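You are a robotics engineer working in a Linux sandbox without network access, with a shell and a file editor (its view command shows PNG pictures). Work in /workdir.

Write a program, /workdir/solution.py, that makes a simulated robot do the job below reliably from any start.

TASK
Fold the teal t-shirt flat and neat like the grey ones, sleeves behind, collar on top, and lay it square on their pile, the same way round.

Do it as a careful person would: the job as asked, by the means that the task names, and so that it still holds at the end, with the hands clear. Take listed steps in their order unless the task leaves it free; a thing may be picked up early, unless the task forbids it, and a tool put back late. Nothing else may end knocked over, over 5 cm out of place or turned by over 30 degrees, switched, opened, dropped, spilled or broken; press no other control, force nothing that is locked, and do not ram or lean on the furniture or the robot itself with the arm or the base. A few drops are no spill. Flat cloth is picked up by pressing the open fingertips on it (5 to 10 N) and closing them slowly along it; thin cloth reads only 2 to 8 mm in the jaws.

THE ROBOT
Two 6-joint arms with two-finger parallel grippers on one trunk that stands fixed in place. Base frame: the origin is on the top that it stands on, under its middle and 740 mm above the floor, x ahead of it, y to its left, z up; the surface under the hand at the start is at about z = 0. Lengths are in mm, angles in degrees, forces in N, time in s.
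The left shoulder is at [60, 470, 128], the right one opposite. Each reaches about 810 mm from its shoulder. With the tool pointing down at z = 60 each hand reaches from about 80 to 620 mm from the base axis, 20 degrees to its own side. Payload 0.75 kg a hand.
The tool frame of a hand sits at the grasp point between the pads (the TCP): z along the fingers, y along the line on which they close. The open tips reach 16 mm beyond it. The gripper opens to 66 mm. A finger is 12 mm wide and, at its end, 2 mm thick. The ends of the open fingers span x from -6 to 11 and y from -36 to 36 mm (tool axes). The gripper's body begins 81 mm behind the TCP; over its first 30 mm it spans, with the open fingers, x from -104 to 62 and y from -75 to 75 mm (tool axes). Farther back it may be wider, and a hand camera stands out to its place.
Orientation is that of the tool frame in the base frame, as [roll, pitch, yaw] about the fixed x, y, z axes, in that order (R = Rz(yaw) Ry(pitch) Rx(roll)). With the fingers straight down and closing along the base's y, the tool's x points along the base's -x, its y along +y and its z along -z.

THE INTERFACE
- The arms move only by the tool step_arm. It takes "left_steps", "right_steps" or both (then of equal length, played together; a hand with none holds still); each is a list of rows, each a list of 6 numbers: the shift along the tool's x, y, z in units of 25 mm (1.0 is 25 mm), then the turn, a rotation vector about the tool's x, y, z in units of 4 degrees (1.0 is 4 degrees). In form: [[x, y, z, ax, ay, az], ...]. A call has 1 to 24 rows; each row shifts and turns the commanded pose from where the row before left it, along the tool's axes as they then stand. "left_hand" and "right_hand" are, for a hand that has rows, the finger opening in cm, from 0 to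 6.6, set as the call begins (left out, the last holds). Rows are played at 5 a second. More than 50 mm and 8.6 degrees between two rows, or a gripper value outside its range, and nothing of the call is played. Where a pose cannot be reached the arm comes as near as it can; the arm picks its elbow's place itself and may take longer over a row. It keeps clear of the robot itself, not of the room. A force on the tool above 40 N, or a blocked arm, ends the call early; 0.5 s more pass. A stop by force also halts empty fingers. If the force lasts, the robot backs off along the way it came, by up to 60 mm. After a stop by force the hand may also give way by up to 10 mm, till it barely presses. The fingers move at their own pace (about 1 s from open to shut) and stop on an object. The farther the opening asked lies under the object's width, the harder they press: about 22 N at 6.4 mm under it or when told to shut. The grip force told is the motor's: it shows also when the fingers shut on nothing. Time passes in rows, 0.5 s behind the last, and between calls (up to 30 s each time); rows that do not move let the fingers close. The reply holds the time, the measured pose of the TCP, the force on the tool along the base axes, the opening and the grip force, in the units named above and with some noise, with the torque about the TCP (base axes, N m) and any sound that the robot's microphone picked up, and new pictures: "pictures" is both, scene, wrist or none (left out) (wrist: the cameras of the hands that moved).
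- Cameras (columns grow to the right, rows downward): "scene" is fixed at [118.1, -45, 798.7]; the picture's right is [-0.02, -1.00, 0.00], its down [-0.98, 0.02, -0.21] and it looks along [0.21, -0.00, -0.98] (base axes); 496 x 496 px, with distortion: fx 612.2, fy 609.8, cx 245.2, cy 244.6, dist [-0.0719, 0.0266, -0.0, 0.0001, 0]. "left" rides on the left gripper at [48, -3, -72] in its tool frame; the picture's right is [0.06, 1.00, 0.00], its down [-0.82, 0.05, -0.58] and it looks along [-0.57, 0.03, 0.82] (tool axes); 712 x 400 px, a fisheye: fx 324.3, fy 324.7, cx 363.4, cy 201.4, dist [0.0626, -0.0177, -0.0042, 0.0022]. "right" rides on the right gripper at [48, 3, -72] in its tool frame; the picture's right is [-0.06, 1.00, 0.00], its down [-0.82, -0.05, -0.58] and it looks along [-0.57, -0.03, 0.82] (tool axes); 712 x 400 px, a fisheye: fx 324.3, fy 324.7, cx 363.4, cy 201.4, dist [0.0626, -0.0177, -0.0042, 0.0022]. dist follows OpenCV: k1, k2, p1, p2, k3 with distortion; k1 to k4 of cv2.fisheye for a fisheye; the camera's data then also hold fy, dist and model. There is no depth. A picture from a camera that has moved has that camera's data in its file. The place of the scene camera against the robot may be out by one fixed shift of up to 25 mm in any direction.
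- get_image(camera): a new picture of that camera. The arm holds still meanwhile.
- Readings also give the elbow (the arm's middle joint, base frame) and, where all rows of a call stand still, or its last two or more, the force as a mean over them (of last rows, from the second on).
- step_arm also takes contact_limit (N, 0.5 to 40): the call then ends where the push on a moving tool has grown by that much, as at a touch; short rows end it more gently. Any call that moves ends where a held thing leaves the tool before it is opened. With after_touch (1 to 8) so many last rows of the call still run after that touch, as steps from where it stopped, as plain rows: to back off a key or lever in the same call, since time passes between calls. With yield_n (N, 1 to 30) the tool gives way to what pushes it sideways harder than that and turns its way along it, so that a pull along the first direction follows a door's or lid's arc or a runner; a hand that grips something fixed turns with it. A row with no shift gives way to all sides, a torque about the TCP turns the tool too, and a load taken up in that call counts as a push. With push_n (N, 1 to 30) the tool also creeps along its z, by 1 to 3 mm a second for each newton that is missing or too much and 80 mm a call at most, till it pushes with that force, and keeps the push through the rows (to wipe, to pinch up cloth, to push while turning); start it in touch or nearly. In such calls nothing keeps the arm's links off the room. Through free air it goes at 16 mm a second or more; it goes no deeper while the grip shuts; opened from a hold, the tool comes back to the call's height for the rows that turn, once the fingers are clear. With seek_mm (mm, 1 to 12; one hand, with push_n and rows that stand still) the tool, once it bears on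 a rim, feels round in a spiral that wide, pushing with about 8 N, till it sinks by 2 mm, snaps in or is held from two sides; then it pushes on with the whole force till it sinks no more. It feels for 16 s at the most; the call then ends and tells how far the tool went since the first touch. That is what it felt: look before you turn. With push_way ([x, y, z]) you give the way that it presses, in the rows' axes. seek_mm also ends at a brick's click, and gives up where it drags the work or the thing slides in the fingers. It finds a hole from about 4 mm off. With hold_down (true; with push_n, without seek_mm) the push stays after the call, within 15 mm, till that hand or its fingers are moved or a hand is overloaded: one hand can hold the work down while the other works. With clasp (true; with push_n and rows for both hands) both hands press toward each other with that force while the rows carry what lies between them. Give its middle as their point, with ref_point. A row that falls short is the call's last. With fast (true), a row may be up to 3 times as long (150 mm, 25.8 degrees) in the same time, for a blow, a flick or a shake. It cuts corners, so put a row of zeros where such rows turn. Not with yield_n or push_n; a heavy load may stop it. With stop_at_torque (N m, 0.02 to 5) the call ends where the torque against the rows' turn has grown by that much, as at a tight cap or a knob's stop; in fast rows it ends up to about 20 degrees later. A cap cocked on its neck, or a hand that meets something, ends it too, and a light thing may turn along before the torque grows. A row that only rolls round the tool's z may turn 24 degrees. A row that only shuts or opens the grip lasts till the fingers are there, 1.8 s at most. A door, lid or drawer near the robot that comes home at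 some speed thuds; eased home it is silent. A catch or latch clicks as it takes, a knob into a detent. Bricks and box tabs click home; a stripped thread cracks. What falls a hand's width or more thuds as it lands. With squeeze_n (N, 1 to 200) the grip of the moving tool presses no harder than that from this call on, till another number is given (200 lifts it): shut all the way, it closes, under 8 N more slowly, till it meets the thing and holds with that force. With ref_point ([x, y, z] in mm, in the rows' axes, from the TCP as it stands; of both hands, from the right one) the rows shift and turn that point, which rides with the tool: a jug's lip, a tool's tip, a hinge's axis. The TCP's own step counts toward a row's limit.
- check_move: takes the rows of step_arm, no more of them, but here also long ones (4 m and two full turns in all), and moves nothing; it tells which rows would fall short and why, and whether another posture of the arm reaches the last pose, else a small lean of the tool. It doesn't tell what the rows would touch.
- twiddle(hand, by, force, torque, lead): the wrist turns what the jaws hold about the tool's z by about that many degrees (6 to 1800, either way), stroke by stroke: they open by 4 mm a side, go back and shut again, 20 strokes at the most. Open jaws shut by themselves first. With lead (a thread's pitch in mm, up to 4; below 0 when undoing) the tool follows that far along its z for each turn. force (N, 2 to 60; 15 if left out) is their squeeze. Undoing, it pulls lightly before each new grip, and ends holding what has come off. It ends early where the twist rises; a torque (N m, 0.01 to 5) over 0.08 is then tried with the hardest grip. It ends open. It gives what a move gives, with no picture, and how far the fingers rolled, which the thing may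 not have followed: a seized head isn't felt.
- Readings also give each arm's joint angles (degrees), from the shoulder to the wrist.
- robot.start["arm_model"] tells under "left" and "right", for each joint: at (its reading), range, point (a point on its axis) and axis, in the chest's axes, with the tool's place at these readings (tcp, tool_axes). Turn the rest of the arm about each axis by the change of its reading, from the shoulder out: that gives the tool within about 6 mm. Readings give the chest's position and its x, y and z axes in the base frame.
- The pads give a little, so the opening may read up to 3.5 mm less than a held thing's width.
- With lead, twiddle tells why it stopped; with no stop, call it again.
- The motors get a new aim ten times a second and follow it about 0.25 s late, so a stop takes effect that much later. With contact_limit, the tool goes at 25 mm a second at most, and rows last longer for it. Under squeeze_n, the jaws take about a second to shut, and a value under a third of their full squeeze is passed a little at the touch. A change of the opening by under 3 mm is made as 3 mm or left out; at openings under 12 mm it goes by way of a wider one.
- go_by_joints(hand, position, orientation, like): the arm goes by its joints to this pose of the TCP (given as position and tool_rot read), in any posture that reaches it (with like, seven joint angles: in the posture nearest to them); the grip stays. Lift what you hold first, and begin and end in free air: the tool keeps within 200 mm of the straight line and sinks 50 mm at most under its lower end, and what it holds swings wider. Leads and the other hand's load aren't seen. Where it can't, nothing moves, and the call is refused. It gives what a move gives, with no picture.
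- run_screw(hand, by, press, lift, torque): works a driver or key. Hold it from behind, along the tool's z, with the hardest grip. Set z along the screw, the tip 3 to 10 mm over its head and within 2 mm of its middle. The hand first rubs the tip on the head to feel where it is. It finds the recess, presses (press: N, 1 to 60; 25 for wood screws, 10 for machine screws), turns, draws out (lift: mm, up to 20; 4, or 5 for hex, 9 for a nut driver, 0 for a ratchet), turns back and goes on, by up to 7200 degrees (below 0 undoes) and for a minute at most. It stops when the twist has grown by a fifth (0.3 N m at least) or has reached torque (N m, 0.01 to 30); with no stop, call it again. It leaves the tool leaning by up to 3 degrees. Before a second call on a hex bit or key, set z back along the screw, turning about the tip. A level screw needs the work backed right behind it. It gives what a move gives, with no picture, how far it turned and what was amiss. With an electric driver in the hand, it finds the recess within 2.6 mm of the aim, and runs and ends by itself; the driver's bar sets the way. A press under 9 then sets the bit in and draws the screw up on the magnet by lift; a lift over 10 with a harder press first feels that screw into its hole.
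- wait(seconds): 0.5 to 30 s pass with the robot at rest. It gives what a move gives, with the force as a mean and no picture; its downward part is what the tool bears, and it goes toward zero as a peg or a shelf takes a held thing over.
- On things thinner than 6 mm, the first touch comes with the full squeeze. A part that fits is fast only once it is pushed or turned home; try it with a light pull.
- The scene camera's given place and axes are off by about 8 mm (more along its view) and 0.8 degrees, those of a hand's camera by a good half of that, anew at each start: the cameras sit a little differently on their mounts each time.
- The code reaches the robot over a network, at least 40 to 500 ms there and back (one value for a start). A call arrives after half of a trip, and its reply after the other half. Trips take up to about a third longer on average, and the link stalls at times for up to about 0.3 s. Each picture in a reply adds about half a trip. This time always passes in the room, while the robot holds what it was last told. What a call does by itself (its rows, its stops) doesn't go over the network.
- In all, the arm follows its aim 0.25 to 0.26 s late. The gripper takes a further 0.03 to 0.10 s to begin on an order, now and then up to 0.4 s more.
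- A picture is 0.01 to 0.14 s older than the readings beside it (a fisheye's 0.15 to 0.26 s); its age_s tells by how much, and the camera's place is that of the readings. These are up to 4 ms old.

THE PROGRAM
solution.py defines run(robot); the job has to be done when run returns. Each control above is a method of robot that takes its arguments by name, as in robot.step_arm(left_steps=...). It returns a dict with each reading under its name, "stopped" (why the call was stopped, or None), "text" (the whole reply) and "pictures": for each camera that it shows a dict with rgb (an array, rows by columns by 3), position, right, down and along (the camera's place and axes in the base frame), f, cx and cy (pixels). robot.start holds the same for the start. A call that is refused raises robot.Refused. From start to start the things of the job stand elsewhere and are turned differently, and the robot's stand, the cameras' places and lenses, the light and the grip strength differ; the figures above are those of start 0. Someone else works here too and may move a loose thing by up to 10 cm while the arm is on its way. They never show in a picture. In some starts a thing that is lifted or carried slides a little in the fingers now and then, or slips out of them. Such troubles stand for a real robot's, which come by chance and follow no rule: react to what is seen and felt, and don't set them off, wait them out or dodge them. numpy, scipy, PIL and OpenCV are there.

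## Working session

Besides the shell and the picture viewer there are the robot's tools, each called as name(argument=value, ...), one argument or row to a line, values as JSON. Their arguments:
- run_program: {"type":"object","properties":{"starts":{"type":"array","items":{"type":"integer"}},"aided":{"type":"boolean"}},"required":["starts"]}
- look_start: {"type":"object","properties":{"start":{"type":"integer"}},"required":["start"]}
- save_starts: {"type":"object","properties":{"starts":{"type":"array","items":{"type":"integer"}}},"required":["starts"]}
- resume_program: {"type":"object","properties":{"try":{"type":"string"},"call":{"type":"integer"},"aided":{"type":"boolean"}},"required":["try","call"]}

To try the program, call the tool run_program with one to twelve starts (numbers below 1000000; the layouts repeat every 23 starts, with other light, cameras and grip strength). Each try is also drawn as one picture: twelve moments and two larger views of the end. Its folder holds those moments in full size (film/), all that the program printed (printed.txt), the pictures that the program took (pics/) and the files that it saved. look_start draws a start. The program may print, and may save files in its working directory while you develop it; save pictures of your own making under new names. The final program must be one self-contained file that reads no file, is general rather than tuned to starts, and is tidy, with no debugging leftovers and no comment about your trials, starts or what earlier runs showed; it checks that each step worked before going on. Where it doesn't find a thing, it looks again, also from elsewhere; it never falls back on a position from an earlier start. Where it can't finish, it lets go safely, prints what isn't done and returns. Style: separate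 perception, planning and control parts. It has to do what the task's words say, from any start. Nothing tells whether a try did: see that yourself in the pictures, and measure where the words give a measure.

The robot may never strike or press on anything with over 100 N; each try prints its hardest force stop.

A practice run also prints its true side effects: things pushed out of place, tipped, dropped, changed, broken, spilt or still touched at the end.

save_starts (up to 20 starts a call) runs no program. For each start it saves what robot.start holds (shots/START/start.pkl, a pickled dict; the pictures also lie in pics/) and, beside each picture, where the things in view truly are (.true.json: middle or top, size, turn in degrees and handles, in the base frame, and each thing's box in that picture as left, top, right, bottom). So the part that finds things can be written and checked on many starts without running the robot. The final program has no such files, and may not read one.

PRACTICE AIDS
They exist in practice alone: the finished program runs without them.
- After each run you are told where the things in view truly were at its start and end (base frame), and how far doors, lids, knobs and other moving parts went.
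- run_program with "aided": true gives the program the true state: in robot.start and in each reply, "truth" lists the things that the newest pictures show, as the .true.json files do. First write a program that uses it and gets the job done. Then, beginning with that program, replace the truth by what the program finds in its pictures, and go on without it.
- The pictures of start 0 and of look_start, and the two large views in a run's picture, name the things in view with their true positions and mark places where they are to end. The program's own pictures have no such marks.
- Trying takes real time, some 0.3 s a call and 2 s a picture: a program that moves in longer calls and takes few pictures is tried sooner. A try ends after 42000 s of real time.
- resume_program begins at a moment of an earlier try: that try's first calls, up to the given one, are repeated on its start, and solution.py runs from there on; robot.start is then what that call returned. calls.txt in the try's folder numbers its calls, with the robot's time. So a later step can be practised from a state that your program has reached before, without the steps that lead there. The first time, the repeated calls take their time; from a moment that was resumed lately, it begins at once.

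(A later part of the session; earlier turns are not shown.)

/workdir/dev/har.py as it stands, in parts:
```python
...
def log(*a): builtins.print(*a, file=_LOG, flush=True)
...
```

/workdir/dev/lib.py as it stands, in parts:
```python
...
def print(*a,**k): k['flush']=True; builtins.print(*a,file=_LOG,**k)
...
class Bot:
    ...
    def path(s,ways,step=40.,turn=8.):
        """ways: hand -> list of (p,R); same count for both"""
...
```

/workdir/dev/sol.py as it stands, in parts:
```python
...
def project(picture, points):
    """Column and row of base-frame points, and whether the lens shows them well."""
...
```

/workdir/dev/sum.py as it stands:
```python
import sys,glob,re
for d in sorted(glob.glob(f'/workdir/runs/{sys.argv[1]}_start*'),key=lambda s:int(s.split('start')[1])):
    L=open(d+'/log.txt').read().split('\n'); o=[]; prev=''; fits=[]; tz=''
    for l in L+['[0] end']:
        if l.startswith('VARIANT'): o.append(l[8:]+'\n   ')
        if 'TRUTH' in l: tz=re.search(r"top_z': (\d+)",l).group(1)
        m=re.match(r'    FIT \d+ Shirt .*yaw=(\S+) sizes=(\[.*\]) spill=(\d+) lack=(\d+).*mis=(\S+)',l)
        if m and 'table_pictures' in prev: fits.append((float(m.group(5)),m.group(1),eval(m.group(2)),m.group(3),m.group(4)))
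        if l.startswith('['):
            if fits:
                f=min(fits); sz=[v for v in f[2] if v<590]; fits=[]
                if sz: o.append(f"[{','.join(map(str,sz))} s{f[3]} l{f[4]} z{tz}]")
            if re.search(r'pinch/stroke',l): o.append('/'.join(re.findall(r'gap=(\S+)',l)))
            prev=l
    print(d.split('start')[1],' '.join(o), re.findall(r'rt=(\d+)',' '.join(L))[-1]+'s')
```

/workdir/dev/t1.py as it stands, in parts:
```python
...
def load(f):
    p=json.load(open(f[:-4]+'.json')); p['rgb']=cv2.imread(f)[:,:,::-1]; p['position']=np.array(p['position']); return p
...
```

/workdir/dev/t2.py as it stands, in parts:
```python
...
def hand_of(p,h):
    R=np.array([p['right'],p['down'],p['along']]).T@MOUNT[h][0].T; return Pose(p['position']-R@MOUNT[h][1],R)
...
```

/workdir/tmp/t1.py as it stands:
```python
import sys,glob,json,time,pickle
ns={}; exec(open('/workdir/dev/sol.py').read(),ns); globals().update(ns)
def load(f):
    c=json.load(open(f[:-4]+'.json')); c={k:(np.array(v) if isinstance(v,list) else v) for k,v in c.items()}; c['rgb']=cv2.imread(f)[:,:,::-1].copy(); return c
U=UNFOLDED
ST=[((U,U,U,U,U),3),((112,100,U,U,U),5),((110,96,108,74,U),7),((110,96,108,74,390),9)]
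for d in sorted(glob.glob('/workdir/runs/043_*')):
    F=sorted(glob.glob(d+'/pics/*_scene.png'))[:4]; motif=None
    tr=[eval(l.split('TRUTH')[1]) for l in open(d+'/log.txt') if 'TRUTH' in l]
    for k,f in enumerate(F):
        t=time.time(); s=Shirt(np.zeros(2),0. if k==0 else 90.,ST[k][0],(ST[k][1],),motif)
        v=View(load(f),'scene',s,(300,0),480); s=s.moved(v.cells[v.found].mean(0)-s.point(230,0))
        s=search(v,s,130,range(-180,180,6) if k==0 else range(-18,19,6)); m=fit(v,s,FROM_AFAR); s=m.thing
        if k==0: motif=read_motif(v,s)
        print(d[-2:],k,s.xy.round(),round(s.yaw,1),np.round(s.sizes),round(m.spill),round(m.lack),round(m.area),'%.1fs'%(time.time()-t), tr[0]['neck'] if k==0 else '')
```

run_program(
  starts=[148,149,150,151,152,153,154,155,156,159,160,142],
  aided=true,
)

```text
start 148: the program ran to its end; ended at 193 s after 94 calls; force stops 0; side effects: none; picture: runs/048_start148/film.png
truly, at the start (base frame, mm): teal t-shirt middle [296.0, -45.0, 2.0], its own corners (two of the hem, then the upper outer ends) [[599.0, -139.0, 2.0], [488.0, 208.0, 3.0], [92.0, 178.0, 2.0], [260.0, -345.0, 3.0]], the middle of its top edge [83.0, -113.0, 2.0], 100% lying open; folded grey t-shirt middle [430.0, 408.0, 31.0], turned 91.0 degrees; folded grey t-shirt middle [422.0, 403.0, 10.0], turned 89.0 degrees
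truly, at the end (base frame, mm): teal t-shirt middle [455.0, 409.0, 55.0], its own corners (two of the hem, then the upper outer ends) [[431.0, 403.0, 61.0], [344.0, 462.0, 50.0], [419.0, 377.0, 58.0], [394.0, 445.0, 55.0]], the middle of its top edge [334.0, 388.0, 43.0], 28% lying open; folded grey t-shirt middle [439.0, 417.0, 31.0], turned 90.0 degrees; folded grey t-shirt middle [423.0, 405.0, 10.0], turned 88.0 degrees
The shirt is folded and lies on the pile.

start 149: the program ran to its end; ended at 201 s after 115 calls; force stops 0; side effects: none; picture: runs/048_start149/film.png
truly, at the start (base frame, mm): teal t-shirt middle [319.0, -80.0, 2.0], its own corners (two of the hem, then the upper outer ends) [[572.0, -271.0, 2.0], [585.0, 93.0, 3.0], [202.0, 199.0, 3.0], [183.0, -350.0, 3.0]], the middle of its top edge [95.0, -72.0, 2.0], 100% lying open; folded grey t-shirt middle [430.0, 408.0, 31.0], turned 91.0 degrees; folded grey t-shirt middle [422.0, 403.0, 10.0], turned 89.0 degrees
truly, at the end (base frame, mm): teal t-shirt middle [448.0, 399.0, 54.0], its own corners (two of the hem, then the upper outer ends) [[376.0, 364.0, 51.0], [345.0, 428.0, 51.0], [407.0, 354.0, 51.0], [394.0, 444.0, 54.0]], the middle of its top edge [324.0, 394.0, 43.0], 28% lying open; folded grey t-shirt middle [430.0, 408.0, 31.0], turned 91.0 degrees; folded grey t-shirt middle [422.0, 403.0, 10.0], turned 89.0 degrees
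The shirt is folded and lies on the pile.

start 150: the program ran to its end; ended at 203 s after 93 calls; force stops 0; side effects: none; picture: runs/048_start150/film.png
truly, at the start (base frame, mm): teal t-shirt middle [334.0, -126.0, 2.0], its own corners (two of the hem, then the upper outer ends) [[613.0, -277.0, 2.0], [571.0, 85.0, 3.0], [177.0, 132.0, 3.0], [240.0, -413.0, 3.0]], the middle of its top edge [111.0, -152.0, 2.0], 100% lying open; folded grey t-shirt middle [430.0, 358.0, 31.0], turned 91.0 degrees; folded grey t-shirt middle [422.0, 353.0, 10.0], turned 89.0 degrees
truly, at the end (base frame, mm): teal t-shirt middle [441.0, 357.0, 53.0], its own corners (two of the hem, then the upper outer ends) [[394.0, 318.0, 51.0], [317.0, 390.0, 53.0], [407.0, 315.0, 51.0], [396.0, 405.0, 55.0]], the middle of its top edge [325.0, 361.0, 49.0], 28% lying open; folded grey t-shirt middle [430.0, 358.0, 31.0], turned 91.0 degrees; folded grey t-shirt middle [422.0, 353.0, 10.0], turned 89.0 degrees
The shirt is folded and lies on the pile.

start 151: the program ran to its end; ended at 194 s after 107 calls; force stops 0; side effects: none; picture: runs/048_start151/film.png
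truly, at the start (base frame, mm): teal t-shirt middle [319.0, -33.0, 2.0], its own corners (two of the hem, then the upper outer ends) [[577.0, -217.0, 2.0], [580.0, 147.0, 3.0], [194.0, 242.0, 3.0], [190.0, -306.0, 3.0]], the middle of its top edge [95.0, -31.0, 2.0], 100% lying open; folded grey t-shirt middle [430.0, 408.0, 31.0], turned 91.0 degrees; folded grey t-shirt middle [422.0, 403.0, 10.0], turned 89.0 degrees
truly, at the end (base frame, mm): teal t-shirt middle [461.0, 423.0, 55.0], its own corners (two of the hem, then the upper outer ends) [[404.0, 416.0, 56.0], [343.0, 457.0, 51.0], [403.0, 381.0, 65.0], [418.0, 477.0, 55.0]], the middle of its top edge [344.0, 424.0, 55.0], 26% lying open; folded grey t-shirt middle [444.0, 419.0, 31.0], turned 89.0 degrees; folded grey t-shirt middle [422.0, 404.0, 10.0], turned 89.0 degrees
The shirt is folded and lies on the pile.

start 152: the program ran to its end; ended at 216 s after 113 calls; force stops 0; side effects: none; picture: runs/048_start152/film.png
truly, at the start (base frame, mm): teal t-shirt middle [342.0, -54.0, 2.0], its own corners (two of the hem, then the upper outer ends) [[622.0, -204.0, 2.0], [578.0, 158.0, 3.0], [183.0, 203.0, 2.0], [249.0, -342.0, 3.0]], the middle of its top edge [120.0, -81.0, 2.0], 100% lying open; folded grey t-shirt middle [430.0, 358.0, 31.0], turned 91.0 degrees; folded grey t-shirt middle [422.0, 353.0, 10.0], turned 89.0 degrees
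truly, at the end (base frame, mm): teal t-shirt middle [454.0, 384.0, 54.0], its own corners (two of the hem, then the upper outer ends) [[411.0, 361.0, 51.0], [384.0, 450.0, 54.0], [401.0, 364.0, 61.0], [407.0, 413.0, 60.0]], the middle of its top edge [341.0, 399.0, 46.0], 29% lying open; folded grey t-shirt middle [447.0, 370.0, 31.0], turned 87.0 degrees; folded grey t-shirt middle [423.0, 355.0, 10.0], turned 88.0 degrees
Not done: the shirt lies on the pile, but 42 mm off the pile's edge.

start 153: the program ran to its end; ended at 187 s after 97 calls; force stops 0; side effects: none; picture: runs/048_start153/film.png
truly, at the start (base frame, mm): teal t-shirt middle [295.0, -73.0, 2.0], its own corners (two of the hem, then the upper outer ends) [[590.0, -190.0, 2.0], [506.0, 164.0, 3.0], [108.0, 164.0, 3.0], [235.0, -369.0, 3.0]], the middle of its top edge [77.0, -125.0, 2.0], 100% lying open; folded grey t-shirt middle [430.0, 408.0, 31.0], turned 91.0 degrees; folded grey t-shirt middle [422.0, 403.0, 10.0], turned 89.0 degrees
truly, at the end (base frame, mm): teal t-shirt middle [438.0, 422.0, 55.0], its own corners (two of the hem, then the upper outer ends) [[401.0, 424.0, 51.0], [325.0, 454.0, 52.0], [395.0, 405.0, 60.0], [400.0, 451.0, 53.0]], the middle of its top edge [323.0, 428.0, 49.0], 27% lying open; folded grey t-shirt middle [437.0, 414.0, 31.0], turned 90.0 degrees; folded grey t-shirt middle [423.0, 404.0, 10.0], turned 88.0 degrees
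The shirt is folded and lies on the pile.

start 154: the program ran to its end; ended at 180 s after 89 calls; force stops 0; side effects: none; picture: runs/048_start154/film.png
truly, at the start (base frame, mm): teal t-shirt middle [336.0, -10.0, 2.0], its own corners (two of the hem, then the upper outer ends) [[602.0, -184.0, 2.0], [589.0, 180.0, 3.0], [200.0, 260.0, 3.0], [218.0, -289.0, 3.0]], the middle of its top edge [112.0, -18.0, 2.0], 100% lying open; folded grey t-shirt middle [430.0, 458.0, 31.0], turned 91.0 degrees; folded grey t-shirt middle [422.0, 453.0, 10.0], turned 89.0 degrees
truly, at the end (base frame, mm): teal t-shirt middle [440.0, 456.0, 55.0], its own corners (two of the hem, then the upper outer ends) [[374.0, 429.0, 59.0], [329.0, 461.0, 52.0], [394.0, 409.0, 65.0], [396.0, 499.0, 55.0]], the middle of its top edge [322.0, 454.0, 54.0], 27% lying open; folded grey t-shirt middle [431.0, 458.0, 31.0], turned 91.0 degrees; folded grey t-shirt middle [422.0, 453.0, 10.0], turned 89.0 degrees
The shirt is folded and lies on the pile.

start 155: the program ran to its end; ended at 167 s after 72 calls; force stops 0; side effects: none; picture: runs/048_start155/film.png
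truly, at the start (base frame, mm): teal t-shirt middle [304.0, -27.0, 2.0], its own corners (two of the hem, then the upper outer ends) [[555.0, -220.0, 2.0], [571.0, 144.0, 3.0], [189.0, 253.0, 3.0], [165.0, -295.0, 3.0]], the middle of its top edge [80.0, -17.0, 2.0], 100% lying open; folded grey t-shirt middle [430.0, 458.0, 31.0], turned 91.0 degrees; folded grey t-shirt middle [422.0, 453.0, 10.0], turned 89.0 degrees
truly, at the end (base frame, mm): teal t-shirt middle [237.0, -116.0, 10.0], its own corners (two of the hem, then the upper outer ends) [[241.0, -39.0, 7.0], [190.0, -25.0, 14.0], [303.0, -227.0, 1.0], [219.0, -241.0, 4.0]], the middle of its top edge [249.0, -310.0, 2.0], 39% lying open; folded grey t-shirt middle [430.0, 458.0, 31.0], turned 91.0 degrees; folded grey t-shirt middle [422.0, 453.0, 10.0], turned 89.0 degrees
Not done: the pile of grey shirts is not found.

start 156: the program ran to its end; ended at 218 s after 115 calls; force stops 0; side effects: none; picture: runs/048_start156/film.png
truly, at the start (base frame, mm): teal t-shirt middle [316.0, -45.0, 2.0], its own corners (two of the hem, then the upper outer ends) [[591.0, -203.0, 2.0], [558.0, 160.0, 3.0], [165.0, 217.0, 3.0], [215.0, -330.0, 3.0]], the middle of its top edge [93.0, -65.0, 2.0], 100% lying open; folded grey t-shirt middle [430.0, 408.0, 31.0], turned 91.0 degrees; folded grey t-shirt middle [422.0, 403.0, 10.0], turned 89.0 degrees
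truly, at the end (base frame, mm): teal t-shirt middle [448.0, 407.0, 55.0], its own corners (two of the hem, then the upper outer ends) [[384.0, 365.0, 58.0], [403.0, 450.0, 62.0], [395.0, 395.0, 47.0], [378.0, 423.0, 60.0]], the middle of its top edge [334.0, 415.0, 46.0], 28% lying open; folded grey t-shirt middle [431.0, 408.0, 31.0], turned 91.0 degrees; folded grey t-shirt middle [422.0, 403.0, 10.0], turned 89.0 degrees
The shirt is folded and lies on the pile.

start 159: the program ran to its end; ended at 261 s after 130 calls; force stops 0; side effects: none; picture: runs/048_start159/film.png
truly, at the start (base frame, mm): teal t-shirt middle [294.0, -77.0, 2.0], its own corners (two of the hem, then the upper outer ends) [[601.0, -155.0, 2.0], [471.0, 186.0, 3.0], [77.0, 134.0, 3.0], [273.0, -379.0, 3.0]], the middle of its top edge [84.0, -157.0, 2.0], 100% lying open; folded grey t-shirt middle [430.0, 408.0, 31.0], turned 91.0 degrees; folded grey t-shirt middle [422.0, 403.0, 10.0], turned 89.0 degrees
truly, at the end (base frame, mm): teal t-shirt middle [446.0, 418.0, 59.0], its own corners (two of the hem, then the upper outer ends) [[343.0, 396.0, 52.0], [367.0, 405.0, 66.0], [398.0, 363.0, 47.0], [396.0, 452.0, 75.0]], the middle of its top edge [333.0, 411.0, 46.0], 26% lying open; folded grey t-shirt middle [431.0, 408.0, 31.0], turned 91.0 degrees; folded grey t-shirt middle [422.0, 403.0, 10.0], turned 89.0 degrees
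The shirt is folded and lies on the pile.

start 160: the program ran to its end; ended at 183 s after 96 calls; force stops 0; side effects: none; picture: runs/048_start160/film.png
truly, at the start (base frame, mm): teal t-shirt middle [294.0, 77.0, 2.0], its own corners (two of the hem, then the upper outer ends) [[582.0, -57.0, 2.0], [518.0, 302.0, 3.0], [121.0, 325.0, 3.0], [217.0, -215.0, 3.0]], the middle of its top edge [74.0, 38.0, 2.0], 100% lying open; folded grey t-shirt middle [430.0, 508.0, 31.0], turned 91.0 degrees; folded grey t-shirt middle [422.0, 503.0, 10.0], turned 89.0 degrees
truly, at the end (base frame, mm): teal t-shirt middle [251.0, -133.0, 12.0], its own corners (two of the hem, then the upper outer ends) [[269.0, -54.0, 2.0], [234.0, -45.0, 3.0], [323.0, -207.0, 2.0], [235.0, -264.0, 5.0]], the middle of its top edge [251.0, -333.0, 2.0], 39% lying open; folded grey t-shirt middle [430.0, 508.0, 31.0], turned 91.0 degrees; folded grey t-shirt middle [422.0, 503.0, 10.0], turned 89.0 degrees
Not done: the pile of grey shirts is not found.

start 142: the program ran to its end; ended at 174 s after 99 calls; force stops 0; side effects: none; picture: runs/048_start142/film.png
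truly, at the start (base frame, mm): teal t-shirt middle [327.0, -57.0, 2.0], its own corners (two of the hem, then the upper outer ends) [[592.0, -232.0, 2.0], [581.0, 132.0, 3.0], [193.0, 213.0, 3.0], [208.0, -335.0, 3.0]], the middle of its top edge [103.0, -64.0, 2.0], 100% lying open; folded grey t-shirt middle [430.0, 408.0, 31.0], turned 91.0 degrees; folded grey t-shirt middle [422.0, 403.0, 10.0], turned 89.0 degrees
truly, at the end (base frame, mm): teal t-shirt middle [443.0, 404.0, 54.0], its own corners (two of the hem, then the upper outer ends) [[389.0, 393.0, 51.0], [393.0, 462.0, 58.0], [406.0, 357.0, 52.0], [384.0, 451.0, 60.0]], the middle of its top edge [323.0, 397.0, 47.0], 27% lying open; folded grey t-shirt middle [432.0, 409.0, 31.0], turned 91.0 degrees; folded grey t-shirt middle [422.0, 403.0, 10.0], turned 89.0 degrees
The shirt is folded and lies on the pile.
```

```bash
cd /workdir && python3 dev/sum.py 048; python3 dev/ev.py 048; grep -H "OFFSET\|CAMERA" runs/048_*/log.txt | cut -c15- | sed 's/\/log.txt: *//' | tr '\n' ' '; echo; for s in 155 160; do grep -A60 "pile_from_above" runs/048_start$s/log.txt | cut -c1-150 | head -24; done
```

```text
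142 3.6/4.7 [103,106 s0 l0 z20] 3.9/4.7 [106,103,96,76 s0 l0 z26] 6.7/6.6 [110,110,100,80,391 s0 l29 z35] 6.9/6.0 2698s
148 3.6/4.2 [103,107 s0 l0 z21] 4.8/3.2 [103,110,104,77 s0 l0 z23] 6.1/6.6 [104,117,107,77,391 s0 l178 z33] 6.6/7.0 2973s
149 4.4/3.9 [105,100 s0 l0 z26] 4.9/4.4 [111,100,98,82 s0 l0 z23] 7.8/7.8 [107,108,100,77,382 s0 l0 z34] 3.6/6.6 4.2 4.8 3184s
150 4.2/3.2 [101,99 s0 l0 z24] 3.8/4.2 [107,97,98,85 s0 l0 z24] 6.4/7.0 [108,109,98,90,383 s0 l0 z29] 7.4/6.7 3099s
151 4.1/4.4 [101,87 s0 l0 z26] 4.1/5.1 [107,95,99,86 s0 l0 z23] 6.8/7.8 [104,102,105,78,381 s0 l0 z32] 4.4/7.8 4.8 5.4 3242s
152 3.9/4.6 [96,104 s0 l0 z21] 2.5/3.7 4.6 [107,108,111,93 s0 l0 z25] 5.1/6.7 7.4 [110,104,113,89,382 s0 l266 z31] 7.1/7.4 3302s
153 3.3/4.1 [104,99 s0 l0 z20] 4.8/4.1 [103,99,104,78 s0 l0 z24] 6.7/7.0 [105,100,108,77,394 s0 l162 z36] 5.5/7.4 2857s
154 3.3/5.0 [99,84 s0 l0 z21] 3.3/4.6 [96,85,97,82,461 s0 l0 z22] 6.6/5.9 [100,94,106,85,381 s0 l0 z34] 7.6/6.3 2876s
155 3.1/4.2 [101,91 s0 l0 z22] 4.5/5.3 [105,95,101,82 s36 l0 z25] 6.7/7.6 [103,95,106,72,372 s47 l0 z37] 2235s
156 4.8/4.8 [105,99 s0 l0 z20] 4.2/3.8 [112,95,107,89 s4 l0 z23] 6.4/5.1 4.2 4.8 [111,98,112,80,384 s0 l272 z43] 6.4/6.1 3230s
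159 4.1/5.7 [100,82 s0 l16 z25] 6.2/4.3 [95,73,100,81 s0 l27 z39] 7.6/4.8 5.2 4.2 [98,70,105,88,387 s0 l428 z44] 7.6/4.1 3.9 4.1 3945s
160 3.9/4.1 [101,113 s88 l871 z45] 3.5/3.7 [88,105,80,81,464 s1071 l824 z40] 3.7/7.6 3.5 4.1 [89,119,106,77,374 s0 l592 z43] 2761s
  142 y408 near   0 far  -3 left  -5 right   5  239x214 | v  101 -113   95  -99 | neckv -10 hd  2.1 drag   2   1  0° tip 110  87 z79 ok  
  148 y408 near  -5 far   4 left -13 right  22  243x224 | v   82 -130   94  -93 | neckv -29 hd  7.4 drag   9   9 -1° tip 120  99 z79 ok  
  149 y408 near  -3 far   3 left  -5 right   9  243x218 | v  101 -117   90  -98 | neckv -12 hd  2.1 drag   0   0  0° tip 106  86 z80 ok  
  150 y358 near  -5 far  -4 left -11 right  -8  234x195 | v   90  -98   96  -99 | neckv   4 hd -1.6 drag   0   0  0° tip  99  87 z79 ok  
  151 y408 near  -9 far   2 left  -5 right -12  236x196 | v  102  -94   96  -84 | neckv   3 hd  0.6 drag  14  11 -2° tip 120  97 z80 ok  
  152 y358 near  -2 far   1 left  30 right -16  243x228 | v  137  -90  102  -90 | neckv  23 hd -4.5 drag  17  12 -4° tip 129 103 z75 BAD 
  153 y408 near   4 far  -5 left  12 right -15  243x212 | v  120  -92  100  -84 | neckv  14 hd -1.5 drag   7   6 -1° tip 107  99 z79 ok  
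  154 y458 near   0 far  -4 left  -1 right  -1  238x212 | v  105 -106   93  -88 | neckv  -2 hd  1.2 drag   1   0  0° tip 102  92 z78 ok  
155 no tow 
  156 y408 near -13 far   6 left  11 right   9  237x236 | v  119 -117   95 -103 | neckv   8 hd -3.2 drag   1   0  0° tip 108  92 z84 ok  
  159 y408 near -12 far   1 left  -3 right  -3  233x207 | v  103 -103   93  -76 | neckv   4 hd  1.0 drag   1   0  0° tip  99  86 z87 ok  
160 no tow 
mean [ -5.   0.   1.  -1. 239. 215.   1.   0.   5.   4. 110.  93.]
sd   [ 5.  4. 13. 12.  4. 12. 14.  3.  6.  5.  9.  6.]
142CAMERA [-1.4 -0.5  3.9] 142CAMERA [-6.9 -2.1 -4.1] 142OFFSET 14 neck [-124.   -4.] yaw 2.2 148CAMERA [-1.2 -6.7 -4.5] 148CAMERA [-3.1 -0.5 -9. ] 148OFFSET 22 neck [-105.  -16.] yaw 3.7 149CAMERA [ 2.2 -4.3  7.3] 149CAMERA [ 0.  -3.1  0.6] 149OFFSET 13 neck [-114.  -13.] yaw 2.4 150CAMERA [ -1.1  -2.2 -11.2] 150CAMERA [-1.5 -3.5 -5.8] 150OFFSET 12 neck [-108.   12.] yaw -1.5 151CAMERA [ 3.2 -5.7 -6.9] 151CAMERA [-5.7 -2.7  9.9] 151OFFSET 18 neck [-108.   16.] yaw -4.4 152CAMERA [ 3.6 -6.   3.6] 152CAMERA [-4.6 -3.1  6.7] 152OFFSET 42 neck [-109.   38.] yaw -7.1 153CAMERA [-0.5  0.  -3. ] 153CAMERA [-1.2 -1.9  0.7] 153OFFSET 25 neck [-127.   18.] yaw -1.9 154CAMERA [ 3.4 -5.9 -4.6] 154CAMERA [2.1 1.2 4.6] 154OFFSET 6 neck [-111.   -3.] yaw 2.1 155CAMERA [-0.8  4.3  0.3] 155CAMERA [ 0.7 -4.2 -3. ] 156CAMERA [ 6.5 -4.4 -1.6] 156CAMERA [-0.1 -1.   5.4] 156OFFSET 18 neck [-99.  11.] yaw -0.6 159CAMERA [ 2.8  1.5 16.3] 159CAMERA [-3.2 -6.7 -3.3] 159OFFSET 8 neck [-102.   12.] yaw 2.1 160CAMERA [ 6.3 -7.7 -4.7] 160CAMERA [-2.2 -0.7  0.8] 
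[61] pile_from_above/look 7 t=148.7 rt=2203 | l [406 524 304] F=[-4  1 -3] gap=65.8 gf=0.1 sl=-0.7 M=-0.05
[62] hand_picture/picture get_image t=None rt=2205
    FIT 27 Pile xy=[592. 680.] yaw=-100.3 sizes=[] spill=24610 lack=1251 area=29502 mis=0.877
[63] pile_from_above/look 3 t=151.4 rt=2208 | l [406 524 304] F=[-4  0 -4] gap=65.8 gf=0.0 sl=-0.7 M=-0.08
[64] hand_picture/picture get_image t=None rt=2210
    FIT 28 Pile xy=[598. 685.] yaw=-92.9 sizes=[] spill=23591 lack=781 area=28699 mis=0.849
[65] pile_from_above/look 7 t=154.8 rt=2214 | l [365 726 300] F=[-2 -3 -2] gap=65.8 gf=0.1 sl=-0.9 M=0.11
[66] hand_picture/picture get_image t=None rt=2216
    FIT 29 Pile xy=[569. 731.] yaw=0.7 sizes=[] spill=25859 lack=7000 area=35752 mis=0.919
[67] pile_from_above/look 11 t=158.9 rt=2221 | l [406 326 305] F=[-2  1 -3] gap=65.8 gf=0.0 sl=0.6 M=-0.04
[68] hand_picture/picture get_image t=None rt=2222
    FIT 30 Pile xy=[694. 461.] yaw=-7.9 sizes=[] spill=7942 lack=796 area=41436 mis=0.211
[69] pile_from_above/look 10 t=162.9 rt=2228 | l [678 546 300] F=[-2  0  0] gap=65.8 gf=0.1 sl=41.9 M=0.10
[70] hand_picture/picture get_image t=None rt=2229
    FIT 31 Pile xy=[883. 292.] yaw=-2.2 sizes=[] spill=34254 lack=963 area=59753 mis=0.589
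[71] withdraw/let_go 1 t=165.7 rt=2233 | l [679 546 301] F=[ 1 -1  2] gap=25.8 gf=0.0 sl=42.1 M=0.08 | r [ 223 -468  301] F=[ 0  0 -2] gap=26.3 gf=0.0
[72] withdraw/rise 2 t=167.1 rt=2235 | l [686 545 339] F=[ 1  0 -1] gap=25.8 gf=0.0 sl=47.0 M=0.08 | r [ 222 -469  363] F=[-1  0 -2] gap=26.3 gf=0.1 s
[87] pile_from_above/look 7 t=170.8 rt=2741 | l [412 525 306] F=[-4  2 -4] gap=66.0 gf=0.1 sl=-0.7 M=-0.10
[88] hand_picture/picture get_image t=None rt=2742
    FIT 35 Pile xy=[701. 628.] yaw=-6.9 sizes=[] spill=25040 lack=4000 area=53366 mis=0.544
[89] pile_from_above/look 3 t=172.8 rt=2744 | l [412 525 307] F=[-4  0 -4] gap=66.0 gf=0.0 sl=-0.6 M=-0.12
[90] hand_picture/picture get_image t=None rt=2745
    FIT 36 Pile xy=[698. 629.] yaw=-6.8 sizes=[] spill=27212 lack=4144 area=52958 mis=0.592
[91] pile_from_above/look 7 t=175.7 rt=2749 | l [369 725 303] F=[-4 -2 -2] gap=66.0 gf=0.1 sl=-0.9 M=0.05
[92] hand_picture/picture get_image t=None rt=2750
    FIT 37 Pile xy=[587. 871.] yaw=-5.5 sizes=[] spill=21562 lack=1278 area=36657 mis=0.623
[93] pile_from_above/look 11 t=179.3 rt=2756 | l [405 325 302] F=[-3  3 -3] gap=66.0 gf=0.0 sl=0.6 M=-0.09
[94] hand_picture/picture get_image t=None rt=2757
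    FIT 38 Pile xy=[771. 390.] yaw=181.1 sizes=[] spill=19496 lack=0 area=59090 mis=0.330
[95] withdraw/let_go 1 t=181.6 rt=2759 | l [406 325 302] F=[-4  2 -4] gap=26.0 gf=0.1 sl=0.5 M=-0.11 | r [ 226 -477  300] F=[ 0  0 -3] gap=26.5 gf=0.0
[96] withdraw/rise 3 t=183.0 rt=2761 | l [410 323 355] F=[ 0 -1 -1] gap=26.0 gf=0.1 sl=12.5 M=0.10 | r [ 226 -476  362] F=[-1  0 -2] gap=26.5 gf=0.0 s
```

```bash
cd /workdir && python3 - <<'EOF'
import glob,cv2,numpy as np
R=[]
for s in (155,160):
    F=sorted(glob.glob(f'runs/048_start{s}/pics/*_left.png'))[-4]; G=sorted(glob.glob(f'runs/048_start{s}/fit*pile*'))[:3]
    R.append(np.hstack([cv2.imread(F)]+[cv2.resize(cv2.imread(g),(300,400)) for g in G]))
cv2.imwrite('tmp/o.png',np.vstack(R))
EOF
```

```text
(no output)
```

View /workdir/tmp/o.png

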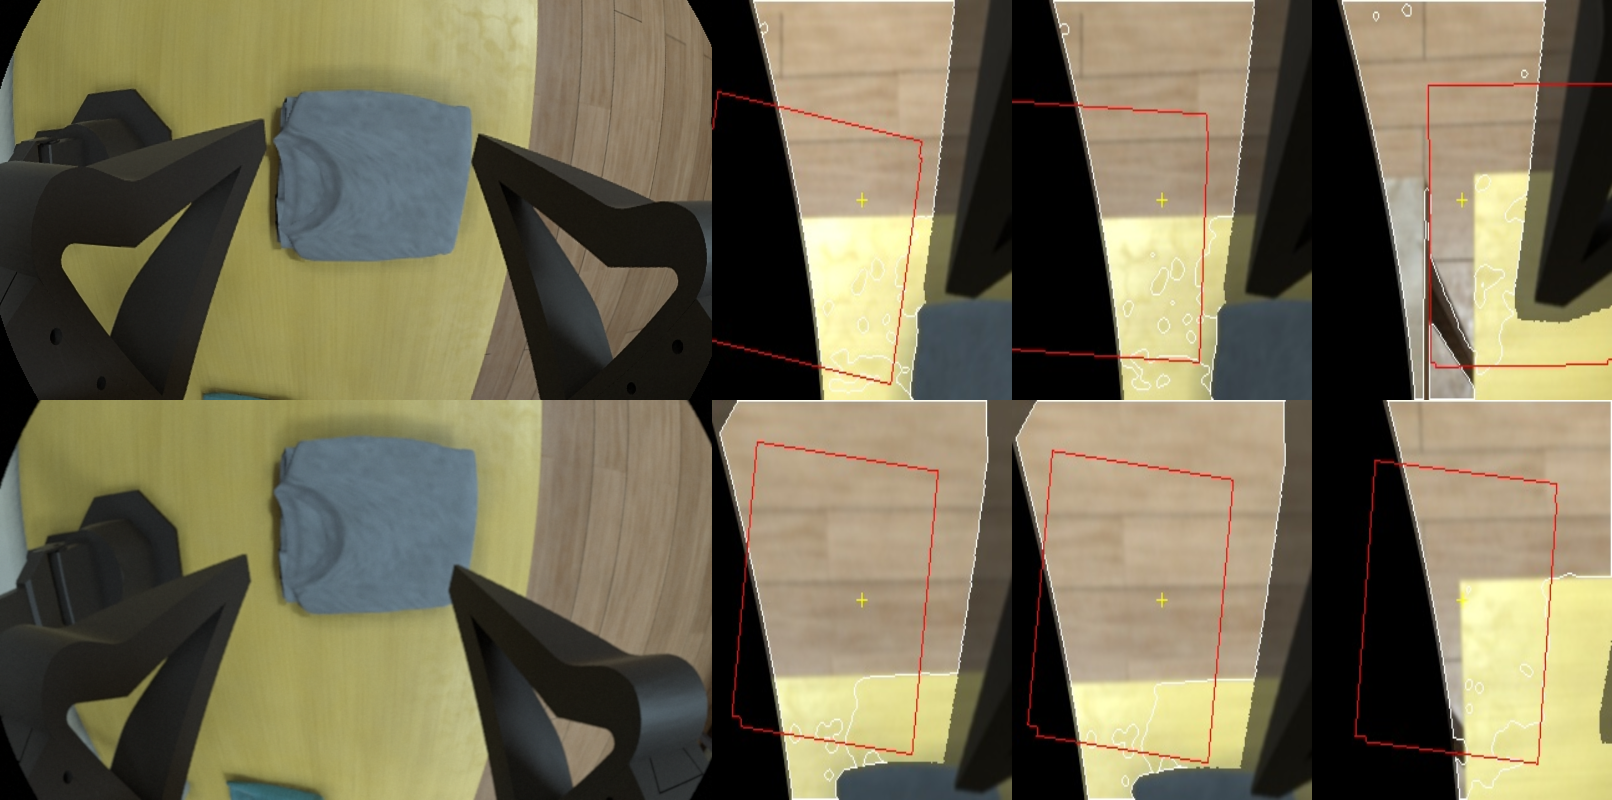

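```bash
cd /workdir && cat dev/t1.py | head -12; cat > dev/c1.py <<'EOF'
import sys,glob,re,numpy as np,cv2,pickle
sys.path.insert(0,'/workdir/dev'); from sol import *; from t1 import load; from t2 import hand_of
def samp(p,P):
    c,r,g=project(p,np.array(P,float)); im=cv2.blur(p['rgb'].astype(np.float32),(7,7)); return np.median(im[np.clip(r.astype(int),0,399),np.clip(c.astype(int),0,711)],0)
ch=lambda c:np.log([c[0]/c[1],c[2]/c[1]])
T=[]
for d in sorted(glob.glob('/workdir/runs/04[3-8]_*')):
    try: L=open(d+'/log.txt').read()
    except: continue
    m=[eval(x) for x in re.findall(r'GREY (\[.*\])',L)]; m=[x for x in m if x[2]>20]
    if not m: continue
    c=np.array(m[0]); F=sorted(glob.glob(f'{d}/pics/*_left.png')); P=[load(f) for f in F]; H=[hand_of(p,'left') for p in P]
    ov=[p for p,h in zip(P,H) if h.tip[2]>280 and h.tip[1]>300]
    if not ov: continue
    p=ov[0]; pile=samp(p,[c+[x,y,10] for x in(-20,0,20) for y in (-30,0,30)]); tab=samp(p,[[c[0]+x,c[1]+y,0] for x in(-20,0,20) for y in (-170,170)]); fl=samp(p,[[720,c[1]+y,0] for y in(-200,-150,150,200)])
    fin=np.median(np.vstack([p['rgb'][330:390,40:110].reshape(-1,3),p['rgb'][350:395,640:680].reshape(-1,3)]),0)
    q=ov[-1]; sh=samp(q,[c+[x,y,25] for x in(-20,0,20) for y in (-40,0,40)]); tab2=samp(q,[[c[0]+x,c[1]+y,0] for x in(-20,0,20) for y in (-170,170)])
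    print(d[-12:],pile.round(),tab.round(),sh.round(),fin,'| pile',ch(pile).round(2),'tab',ch(tab).round(2),ch(tab2).round(2),'shirt',ch(sh).round(2),'fin',ch(fin).round(2),'floor',ch(fl).round(2)); T.append([ch(x) for x in(pile,tab,sh,fin,fl)])
pickle.dump(T,open('/workdir/tmp/col.pkl','wb'))
EOF
python3 dev/c1.py | cut -c1-230 | sed 's/  */ /g'
```

```text
import sys,glob,re,json,numpy as np,cv2
sys.path.insert(0,'/workdir/dev'); from sol import *
def load(f):
    p=json.load(open(f[:-4]+'.json')); p['rgb']=cv2.imread(f)[:,:,::-1]; p['position']=np.array(p['position']); return p
def overlay(view,t):
    im = np.clip(view.rgb[:, :, ::-1] * np.where(view.seen, 1.25, .8)[..., None], 0, 255).astype(np.uint8)
    P = np.dstack([view.cells, np.full(view.cells.shape[:2], view.z)]).reshape(-1, 3)
    ins = (view.distance(t, P) < 0).reshape(view.seen.shape)
    im[view.found & ~ndimage.binary_erosion(view.found)] = (255, 255, 255); im[ins & ~ndimage.binary_erosion(ins, border_value=1)] = (0, 0, 255)
    c = len(im) // 2; im = im[::-1, ::-1].copy(); cv2.drawMarker(im, (c, c), (0, 255, 255), 0, 8); return im
if __name__=='__main__':
  I=[]
044_start100 [106. 112. 115.] [175. 153. 85.] [ 68. 111. 114.] [27. 21. 14.] | pile [-0.06 0.03] tab [ 0.13 -0.59] [ 0.13 -0.59] shirt [-0.49 0.03] fin [ 0.25 -0.41] floor [ 0.22 -0.26]
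044_start101 [ 92. 99. 100.] [159. 141. 74.] [ 59. 99. 101.] [21. 17. 10.] | pile [-0.07 0.01] tab [ 0.12 -0.64] [ 0.12 -0.64] shirt [-0.51 0.02] fin [ 0.21 -0.53] floor [ 0.18 -0.22]
044_start102 [101. 100. 100.] [169. 140. 74.] [62. 96. 96.] [26. 20. 13.] | pile [ 0.01 -0.01] tab [ 0.18 -0.64] [ 0.18 -0.68] shirt [-0.43 0. ] fin [ 0.26 -0.43] floor [ 0.29 -0.31]
044_start103 [114. 118. 121.] [191. 161. 90.] [ 71. 113. 118.] [32. 25. 17.] | pile [-0.03 0.03] tab [ 0.17 -0.58] [ 0.17 -0.6 ] shirt [-0.47 0.05] fin [ 0.25 -0.39] floor [ 0.26 -0.27]
044_start104 [119. 124. 131.] [189. 165. 97.] [117. 121. 128.] [39. 32. 28.] | pile [-0.04 0.06] tab [ 0.14 -0.53] [ 0.14 -0.53] shirt [-0.04 0.06] fin [ 0.2 -0.13] floor [ 0.22 -0.2 ]
044_start105 [104. 106. 107.] [177. 149. 81.] [105. 107. 107.] [114. 82. 63.] | pile [-0.02 0.01] tab [ 0.17 -0.61] [ 0.17 -0.61] shirt [-0.01 0.01] fin [ 0.33 -0.26] floor [ 0.2 -0.19]
044_start106 [108. 107. 110.] [176. 145. 83.] [106. 105. 109.] [32. 24. 19.] | pile [0. 0.03] tab [ 0.19 -0.57] [ 0.19 -0.57] shirt [0. 0.03] fin [ 0.29 -0.23] floor [ 0.28 -0.25]
044_start107 [ 97. 106. 111.] [158. 142. 84.] [ 98. 107. 112.] [25. 20. 14.] | pile [-0.09 0.05] tab [ 0.11 -0.52] [ 0.11 -0.52] shirt [-0.09 0.05] fin [ 0.22 -0.36] floor [ 0.14 -0.16]
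044_start108 [89. 90. 85.] [150. 126. 62.] [57. 91. 87.] [28. 22. 16.] | pile [-0.02 -0.06] tab [ 0.17 -0.72] [ 0.17 -0.72] shirt [-0.47 -0.04] fin [ 0.24 -0.32] floor [ 0.25 -0.33]
044_start111 [106. 112. 111.] [171. 152. 80.] [ 62. 103. 103.] [25. 20. 13.] | pile [-0.06 -0.01] tab [ 0.12 -0.64] [ 0.06 -0.52] shirt [-0.51 0. ] fin [ 0.22 -0.43] floor [ 0.19 -0.23]
044_start112 [120. 122. 126.] [201. 167. 94.] [117. 118. 122.] [37. 28. 20.] | pile [-0.01 0.03] tab [ 0.19 -0.58] [ 0.19 -0.58] shirt [-0.01 0.03] fin [ 0.28 -0.34] floor [ 0.26 -0.23]
044_start114 [101. 104. 105.] [166. 141. 76.] [94. 96. 96.] [26. 19. 12.] | pile [-0.02 0.01] tab [ 0.17 -0.62] [ 0.16 -0.62] shirt [-0.02 0. ] fin [ 0.31 -0.46] floor [ 0.19 -0.2 ]
045_start109 [ 99. 109. 117.] [168. 151. 94.] [ 58. 99. 107.] [29. 24. 19.] | pile [-0.1 0.07] tab [ 0.11 -0.48] [ 0.1 -0.49] shirt [-0.54 0.07] fin [ 0.19 -0.23] floor [ 0.15 -0.16]
045_start110 [104. 106. 105.] [176. 149. 84.] [55. 86. 84.] [39. 30. 23.] | pile [-0.02 -0.01] tab [ 0.17 -0.57] [ 0.17 -0.58] shirt [-0.44 -0.02] fin [ 0.26 -0.27] floor [ 0.24 -0.28]
045_start113 [103. 99. 99.] [172. 137. 77.] [63. 94. 94.] [35. 25. 19.] | pile [ 0.04 -0. ] tab [ 0.22 -0.58] [ 0.22 -0.59] shirt [-0.4 0.01] fin [ 0.34 -0.27] floor [ 0.29 -0.25]
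045_start115 [135. 138. 134.] [227. 190. 105.] [ 81. 127. 124.] [46. 38. 29.] | pile [-0.02 -0.03] tab [ 0.18 -0.6 ] [ 0.17 -0.61] shirt [-0.45 -0.02] fin [ 0.19 -0.27] floor [ 0.21 -0.25]
045_start116 [111. 116. 120.] [180. 157. 94.] [ 62. 100. 104.] [124. 109. 61.] | pile [-0.04 0.04] tab [ 0.14 -0.52] [-0.07 -0.23] shirt [-0.48 0.04] fin [ 0.13 -0.58] floor [ 0.19 -0.21]
045_start117 [109. 115. 117.] [181. 157. 87.] [ 73. 118. 120.] [38. 32. 26.] | pile [-0.06 0.01] tab [ 0.14 -0.59] [ 0.14 -0.58] shirt [-0.48 0.02] fin [ 0.17 -0.21] floor [ 0.18 -0.23]
045_start118 [118. 124. 135.] [198. 172. 108.] [ 71. 116. 128.] [84. 74. 62.] | pile [-0.05 0.08] tab [ 0.14 -0.46] [ 0.14 -0.48] shirt [-0.49 0.1 ] fin [ 0.13 -0.18] floor [ 0.19 -0.13]
045_start119 [105. 106. 107.] [177. 149. 84.] [ 64. 101. 103.] [37. 29. 22.] | pile [-0.01 0.01] tab [ 0.17 -0.57] [ 0.17 -0.58] shirt [-0.45 0.02] fin [ 0.24 -0.28] floor [ 0.24 -0.24]
045_start120 [100. 108. 111.] [169. 153. 86.] [55. 95. 98.] [33. 28. 22.] | pile [-0.08 0.03] tab [ 0.1 -0.58] [ 0.08 -0.56] shirt [-0.54 0.03] fin [ 0.16 -0.24] floor [ 0.21 -0.29]
045_start121 [111. 113. 114.] [182. 154. 87.] [ 64. 99. 101.] [46. 38. 32.] | pile [-0.02 0. ] tab [ 0.16 -0.57] [ 0.17 -0.58] shirt [-0.44 0.02] fin [ 0.19 -0.17] floor [ 0.24 -0.25]
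045_start122 [107. 104. 103.] [179. 144. 77.] [64. 95. 96.] [157. 125. 96.] | pile [ 0.03 -0.01] tab [ 0.22 -0.63] [ 0.22 -0.68] shirt [-0.4 0.01] fin [ 0.23 -0.26] floor [ 0.31 -0.28]
045_start125 [91. 90. 91.] [154. 128. 70.] [58. 89. 91.] [31. 24. 18.] | pile [0.01 0.01] tab [ 0.18 -0.6 ] [ 0.19 -0.64] shirt [-0.44 0.01] fin [ 0.26 -0.29] floor [ 0.28 -0.26]
046_start126 [104. 109. 110.] [173. 149. 82.] [ 65. 105. 107.] [88. 65. 45.] | pile [-0.04 0.01] tab [ 0.15 -0.6 ] [ 0.04 -0.41] shirt [-0.49 0.02] fin [ 0.3 -0.37] floor [ 0.25 -0.33]
046_start127 [ 92. 101. 110.] [158. 145. 86.] [46. 79. 86.] [34. 30. 25.] | pile [-0.1 0.08] tab [ 0.09 -0.52] [ 0.09 -0.53] shirt [-0.54 0.09] fin [ 0.13 -0.18] floor [ 0.16 -0.16]
046_start128 [107. 105. 100.] [173. 145. 74.] [ 65. 100. 95.] [35. 26. 18.] | pile [ 0.01 -0.05] tab [ 0.18 -0.67] [ 0.19 -0.68] shirt [-0.43 -0.05] fin [ 0.3 -0.37] floor [ 0.27 -0.34]
046_start129 [ 95. 104. 106.] [157. 144. 80.] [54. 92. 95.] [30. 26. 20.] | pile [-0.09 0.02] tab [ 0.09 -0.58] [ 0.1 -0.63] shirt [-0.53 0.03] fin [ 0.14 -0.26] floor [ 0.25 -0.35]
046_start130 [118. 121. 123.] [200. 168. 96.] [ 83. 131. 135.] [48. 38. 31.] | pile [-0.03 0.02] tab [ 0.17 -0.56] [ 0.18 -0.56] shirt [-0.46 0.03] fin [ 0.23 -0.2 ] floor [ 0.28 -0.23]
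046_start131 [113. 113. 113.] [186. 152. 85.] [ 69. 106. 107.] [28. 21. 15.] | pile [0. 0.] tab [ 0.2 -0.58] [ 0.2 -0.59] shirt [-0.44 0.01] fin [ 0.29 -0.34] floor [ 0.28 -0.28]
046_start132 [111. 111. 110.] [188. 156. 90.] [ 74. 114. 116.] [44. 35. 28.] | pile [-0.01 -0.01] tab [ 0.19 -0.55] [ 0.19 -0.57] shirt [-0.44 0.01] fin [ 0.23 -0.22] floor [ 0.25 -0.25]
046_start133 [112. 112. 113.] [183. 153. 87.] [63. 96. 97.] [41. 32. 26.] | pile [-0. 0.01] tab [ 0.18 -0.56] [ 0.18 -0.57] shirt [-0.43 0.01] fin [ 0.25 -0.21] floor [ 0.24 -0.23]
046_start134 [86. 90. 97.] [137. 120. 73.] [53. 88. 98.] [32. 26. 20.] | pile [-0.04 0.08] tab [ 0.13 -0.5 ] [ 0.13 -0.52] shirt [-0.51 0.11] fin [ 0.21 -0.26] floor [ 0.19 -0.16]
046_start135 [106. 112. 116.] [172. 149. 84.] [ 63. 102. 107.] [33. 26. 20.] | pile [-0.05 0.04] tab [ 0.14 -0.57] [-0.08 -0.22] shirt [-0.48 0.05] fin [ 0.24 -0.26] floor [ 0.18 -0.18]
046_start136 [95. 96. 95.] [156. 129. 71.] [60. 91. 92.] [22. 16. 11.] | pile [-0.01 -0.01] tab [ 0.19 -0.61] [ 0.19 -0.61] shirt [-0.42 0.01] fin [ 0.32 -0.37] floor [ 0.28 -0.28]
046_start137 [58. 57. 61.] [114. 93. 51.] [38. 62. 65.] [23. 17. 11.] | pile [0.02 0.06] tab [ 0.2 -0.61] [ 0.2 -0.64] shirt [-0.48 0.06] fin [ 0.3 -0.44] floor [ 0.3 -0.3]
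047_start138 [141. 146. 145.] [222. 189. 110.] [ 86. 136. 137.] [105. 80.5 58. ] | pile [-0.03 -0.01] tab [ 0.16 -0.55] [ 0.16 -0.56] shirt [-0.46 0. ] fin [ 0.27 -0.33] floor [ 0.21 -0.26]
047_start139 [107. 115. 120.] [176. 159. 94.] [ 60. 100. 106.] [32. 26. 20.] | pile [-0.07 0.04] tab [ 0.1 -0.53] [ 0.1 -0.56] shirt [-0.52 0.06] fin [ 0.21 -0.26] floor [ 0.17 -0.21]
047_start140 [96. 98. 99.] [160. 137. 78.] [56. 89. 91.] [31. 24. 18.] | pile [-0.03 0.01] tab [ 0.16 -0.56] [ 0.16 -0.57] shirt [-0.47 0.02] fin [ 0.26 -0.29] floor [ 0.22 -0.25]
047_start141 [ 95. 100. 107.] [158. 138. 82.] [ 61. 101. 109.] [35. 29. 25.] | pile [-0.05 0.06] tab [ 0.13 -0.52] [ 0.13 -0.54] shirt [-0.5 0.08] fin [ 0.19 -0.15] floor [ 0.18 -0.15]
047_start142 [131. 133. 132.] [213. 177. 100.] [ 80. 126. 125.] [50. 40. 31.] | pile [-0.02 -0.01] tab [ 0.19 -0.57] [-0.03 -0.31] shirt [-0.46 -0.01] fin [ 0.22 -0.25] floor [ 0.29 -0.31]
047_start143 [97. 99. 96.] [158. 134. 69.] [60. 95. 93.] [26. 20. 13.] | pile [-0.02 -0.03] tab [ 0.17 -0.66] [ 0.17 -0.68] shirt [-0.46 -0.02] fin [ 0.26 -0.43] floor [ 0.29 -0.41]
047_start144 [104. 99. 95.] [169. 133. 69.] [61. 90. 88.] [38. 28. 21.] | pile [ 0.05 -0.04] tab [ 0.24 -0.66] [ 0.24 -0.67] shirt [-0.39 -0.03] fin [ 0.31 -0.29] floor [ 0.32 -0.32]
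047_start145 [ 98. 107. 115.] [157. 141. 82.] [ 57. 96. 105.] [55. 52. 51.] | pile [-0.08 0.08] tab [ 0.1 -0.54] [ 0.11 -0.58] shirt [-0.53 0.09] fin [ 0.06 -0.02] floor [ 0.23 -0.2 ]
047_start146 [111. 115. 118.] [161. 140. 79.] [ 62. 103. 106.] [33. 27. 22.] | pile [-0.04 0.02] tab [ 0.14 -0.57] [ 0.15 -0.59] shirt [-0.5 0.03] fin [ 0.2 -0.2] floor [ 0.17 -0.2 ]
047_start147 [87. 88. 89.] [146. 123. 68.] [54. 85. 86.] [25. 19. 13.] | pile [-0.02 0. ] tab [ 0.17 -0.59] [ 0.17 -0.59] shirt [-0.46 0.01] fin [ 0.27 -0.38] floor [ 0.25 -0.26]
047_start157 [150. 160. 168.] [240. 211. 126.] [101. 163. 173.] [56. 48. 43.] | pile [-0.06 0.05] tab [ 0.13 -0.52] [ 0.13 -0.55] shirt [-0.48 0.06] fin [ 0.15 -0.11] floor [ 0.2 -0.2]
047_start158 [131. 138. 140.] [210. 180. 104.] [ 81. 127. 126.] [36. 27. 18.] | pile [-0.05 0.02] tab [ 0.15 -0.55] [ 0.02 -0.25] shirt [-0.45 -0.01] fin [ 0.29 -0.41] floor [ 0.23 -0.28]
048_start142 [134. 137. 135.] [220. 183. 104.] [ 78. 121. 121.] [51. 41. 32.] | pile [-0.02 -0.01] tab [ 0.18 -0.56] [ 0.18 -0.58] shirt [-0.44 -0. ] fin [ 0.22 -0.25] floor [ 0.27 -0.29]
048_start148 [120. 121. 122.] [201. 170. 96.] [ 66. 101. 103.] [45. 35. 27.] | pile [-0.01 0.01] tab [ 0.16 -0.57] [ 0.17 -0.6 ] shirt [-0.43 0.02] fin [ 0.25 -0.26] floor [ 0.24 -0.22]
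048_start149 [96. 96. 94.] [156. 131. 70.] [54. 83. 83.] [90. 64. 43.] | pile [ 0. -0.02] tab [ 0.17 -0.63] [ 0.16 -0.55] shirt [-0.44 -0. ] fin [ 0.34 -0.4 ] floor [ 0.26 -0.29]
048_start150 [147. 148. 148.] [247. 211. 118.] [ 78. 120. 121.] [58. 47. 38.] | pile [-0.01 -0. ] tab [ 0.16 -0.58] [ 0.17 -0.59] shirt [-0.44 0.01] fin [ 0.21 -0.21] floor [ 0.26 -0.28]
048_start151 [ 98. 99. 101.] [166. 139. 78.] [ 64. 100. 103.] [33. 26. 20.] | pile [-0.01 0.02] tab [ 0.18 -0.58] [ 0.18 -0.6 ] shirt [-0.45 0.03] fin [ 0.24 -0.26] floor [ 0.24 -0.22]
048_start152 [114. 125. 130.] [189. 169. 99.] [ 80. 133. 140.] [108. 91. 67.] | pile [-0.09 0.04] tab [ 0.11 -0.54] [ 0.08 -0.39] shirt [-0.51 0.05] fin [ 0.17 -0.31] floor [ 0.17 -0.21]
048_start153 [106. 106. 104.] [175. 145. 78.] [ 67. 103. 104.] [42. 33. 26.] | pile [ 0.01 -0.01] tab [ 0.19 -0.62] [ 0.19 -0.63] shirt [-0.43 0.01] fin [ 0.24 -0.24] floor [ 0.32 -0.29]
048_start154 [117. 113. 108.] [194. 159. 84.] [66. 99. 94.] [36. 27. 18.] | pile [ 0.03 -0.05] tab [ 0.2 -0.64] [ 0.2 -0.65] shirt [-0.4 -0.05] fin [ 0.29 -0.41] floor [ 0.28 -0.32]
048_start155 [109. 128. 140.] [181. 173. 107.] [34. 33. 30.] [35. 32. 28.] | pile [-0.16 0.09] tab [ 0.04 -0.48] [ 0.05 -0.47] shirt [ 0.02 -0.11] fin [ 0.09 -0.13] floor [ 0.07 -0.12]
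048_start156 [102. 107. 109.] [172. 151. 85.] [ 64. 104. 106.] [37. 31. 25.] | pile [-0.05 0.01] tab [ 0.13 -0.57] [ 0.14 -0.59] shirt [-0.49 0.02] fin [ 0.18 -0.22] floor [ 0.2 -0.23]
048_start159 [ 95. 101. 105.] [156. 138. 81.] [ 60. 98. 104.] [24. 21. 17.] | pile [-0.06 0.04] tab [ 0.12 -0.53] [ 0.12 -0.54] shirt [-0.49 0.06] fin [ 0.13 -0.21] floor [ 0.24 -0.32]
048_start160 [ 97. 116. 127.] [168. 163. 102.] [110. 132. 145.] [36. 35. 32.] | pile [-0.18 0.09] tab [ 0.03 -0.47] [-0.05 -0.21] shirt [-0.18 0.1 ] fin [ 0.03 -0.09] floor [ 0.1 -0.16]
```

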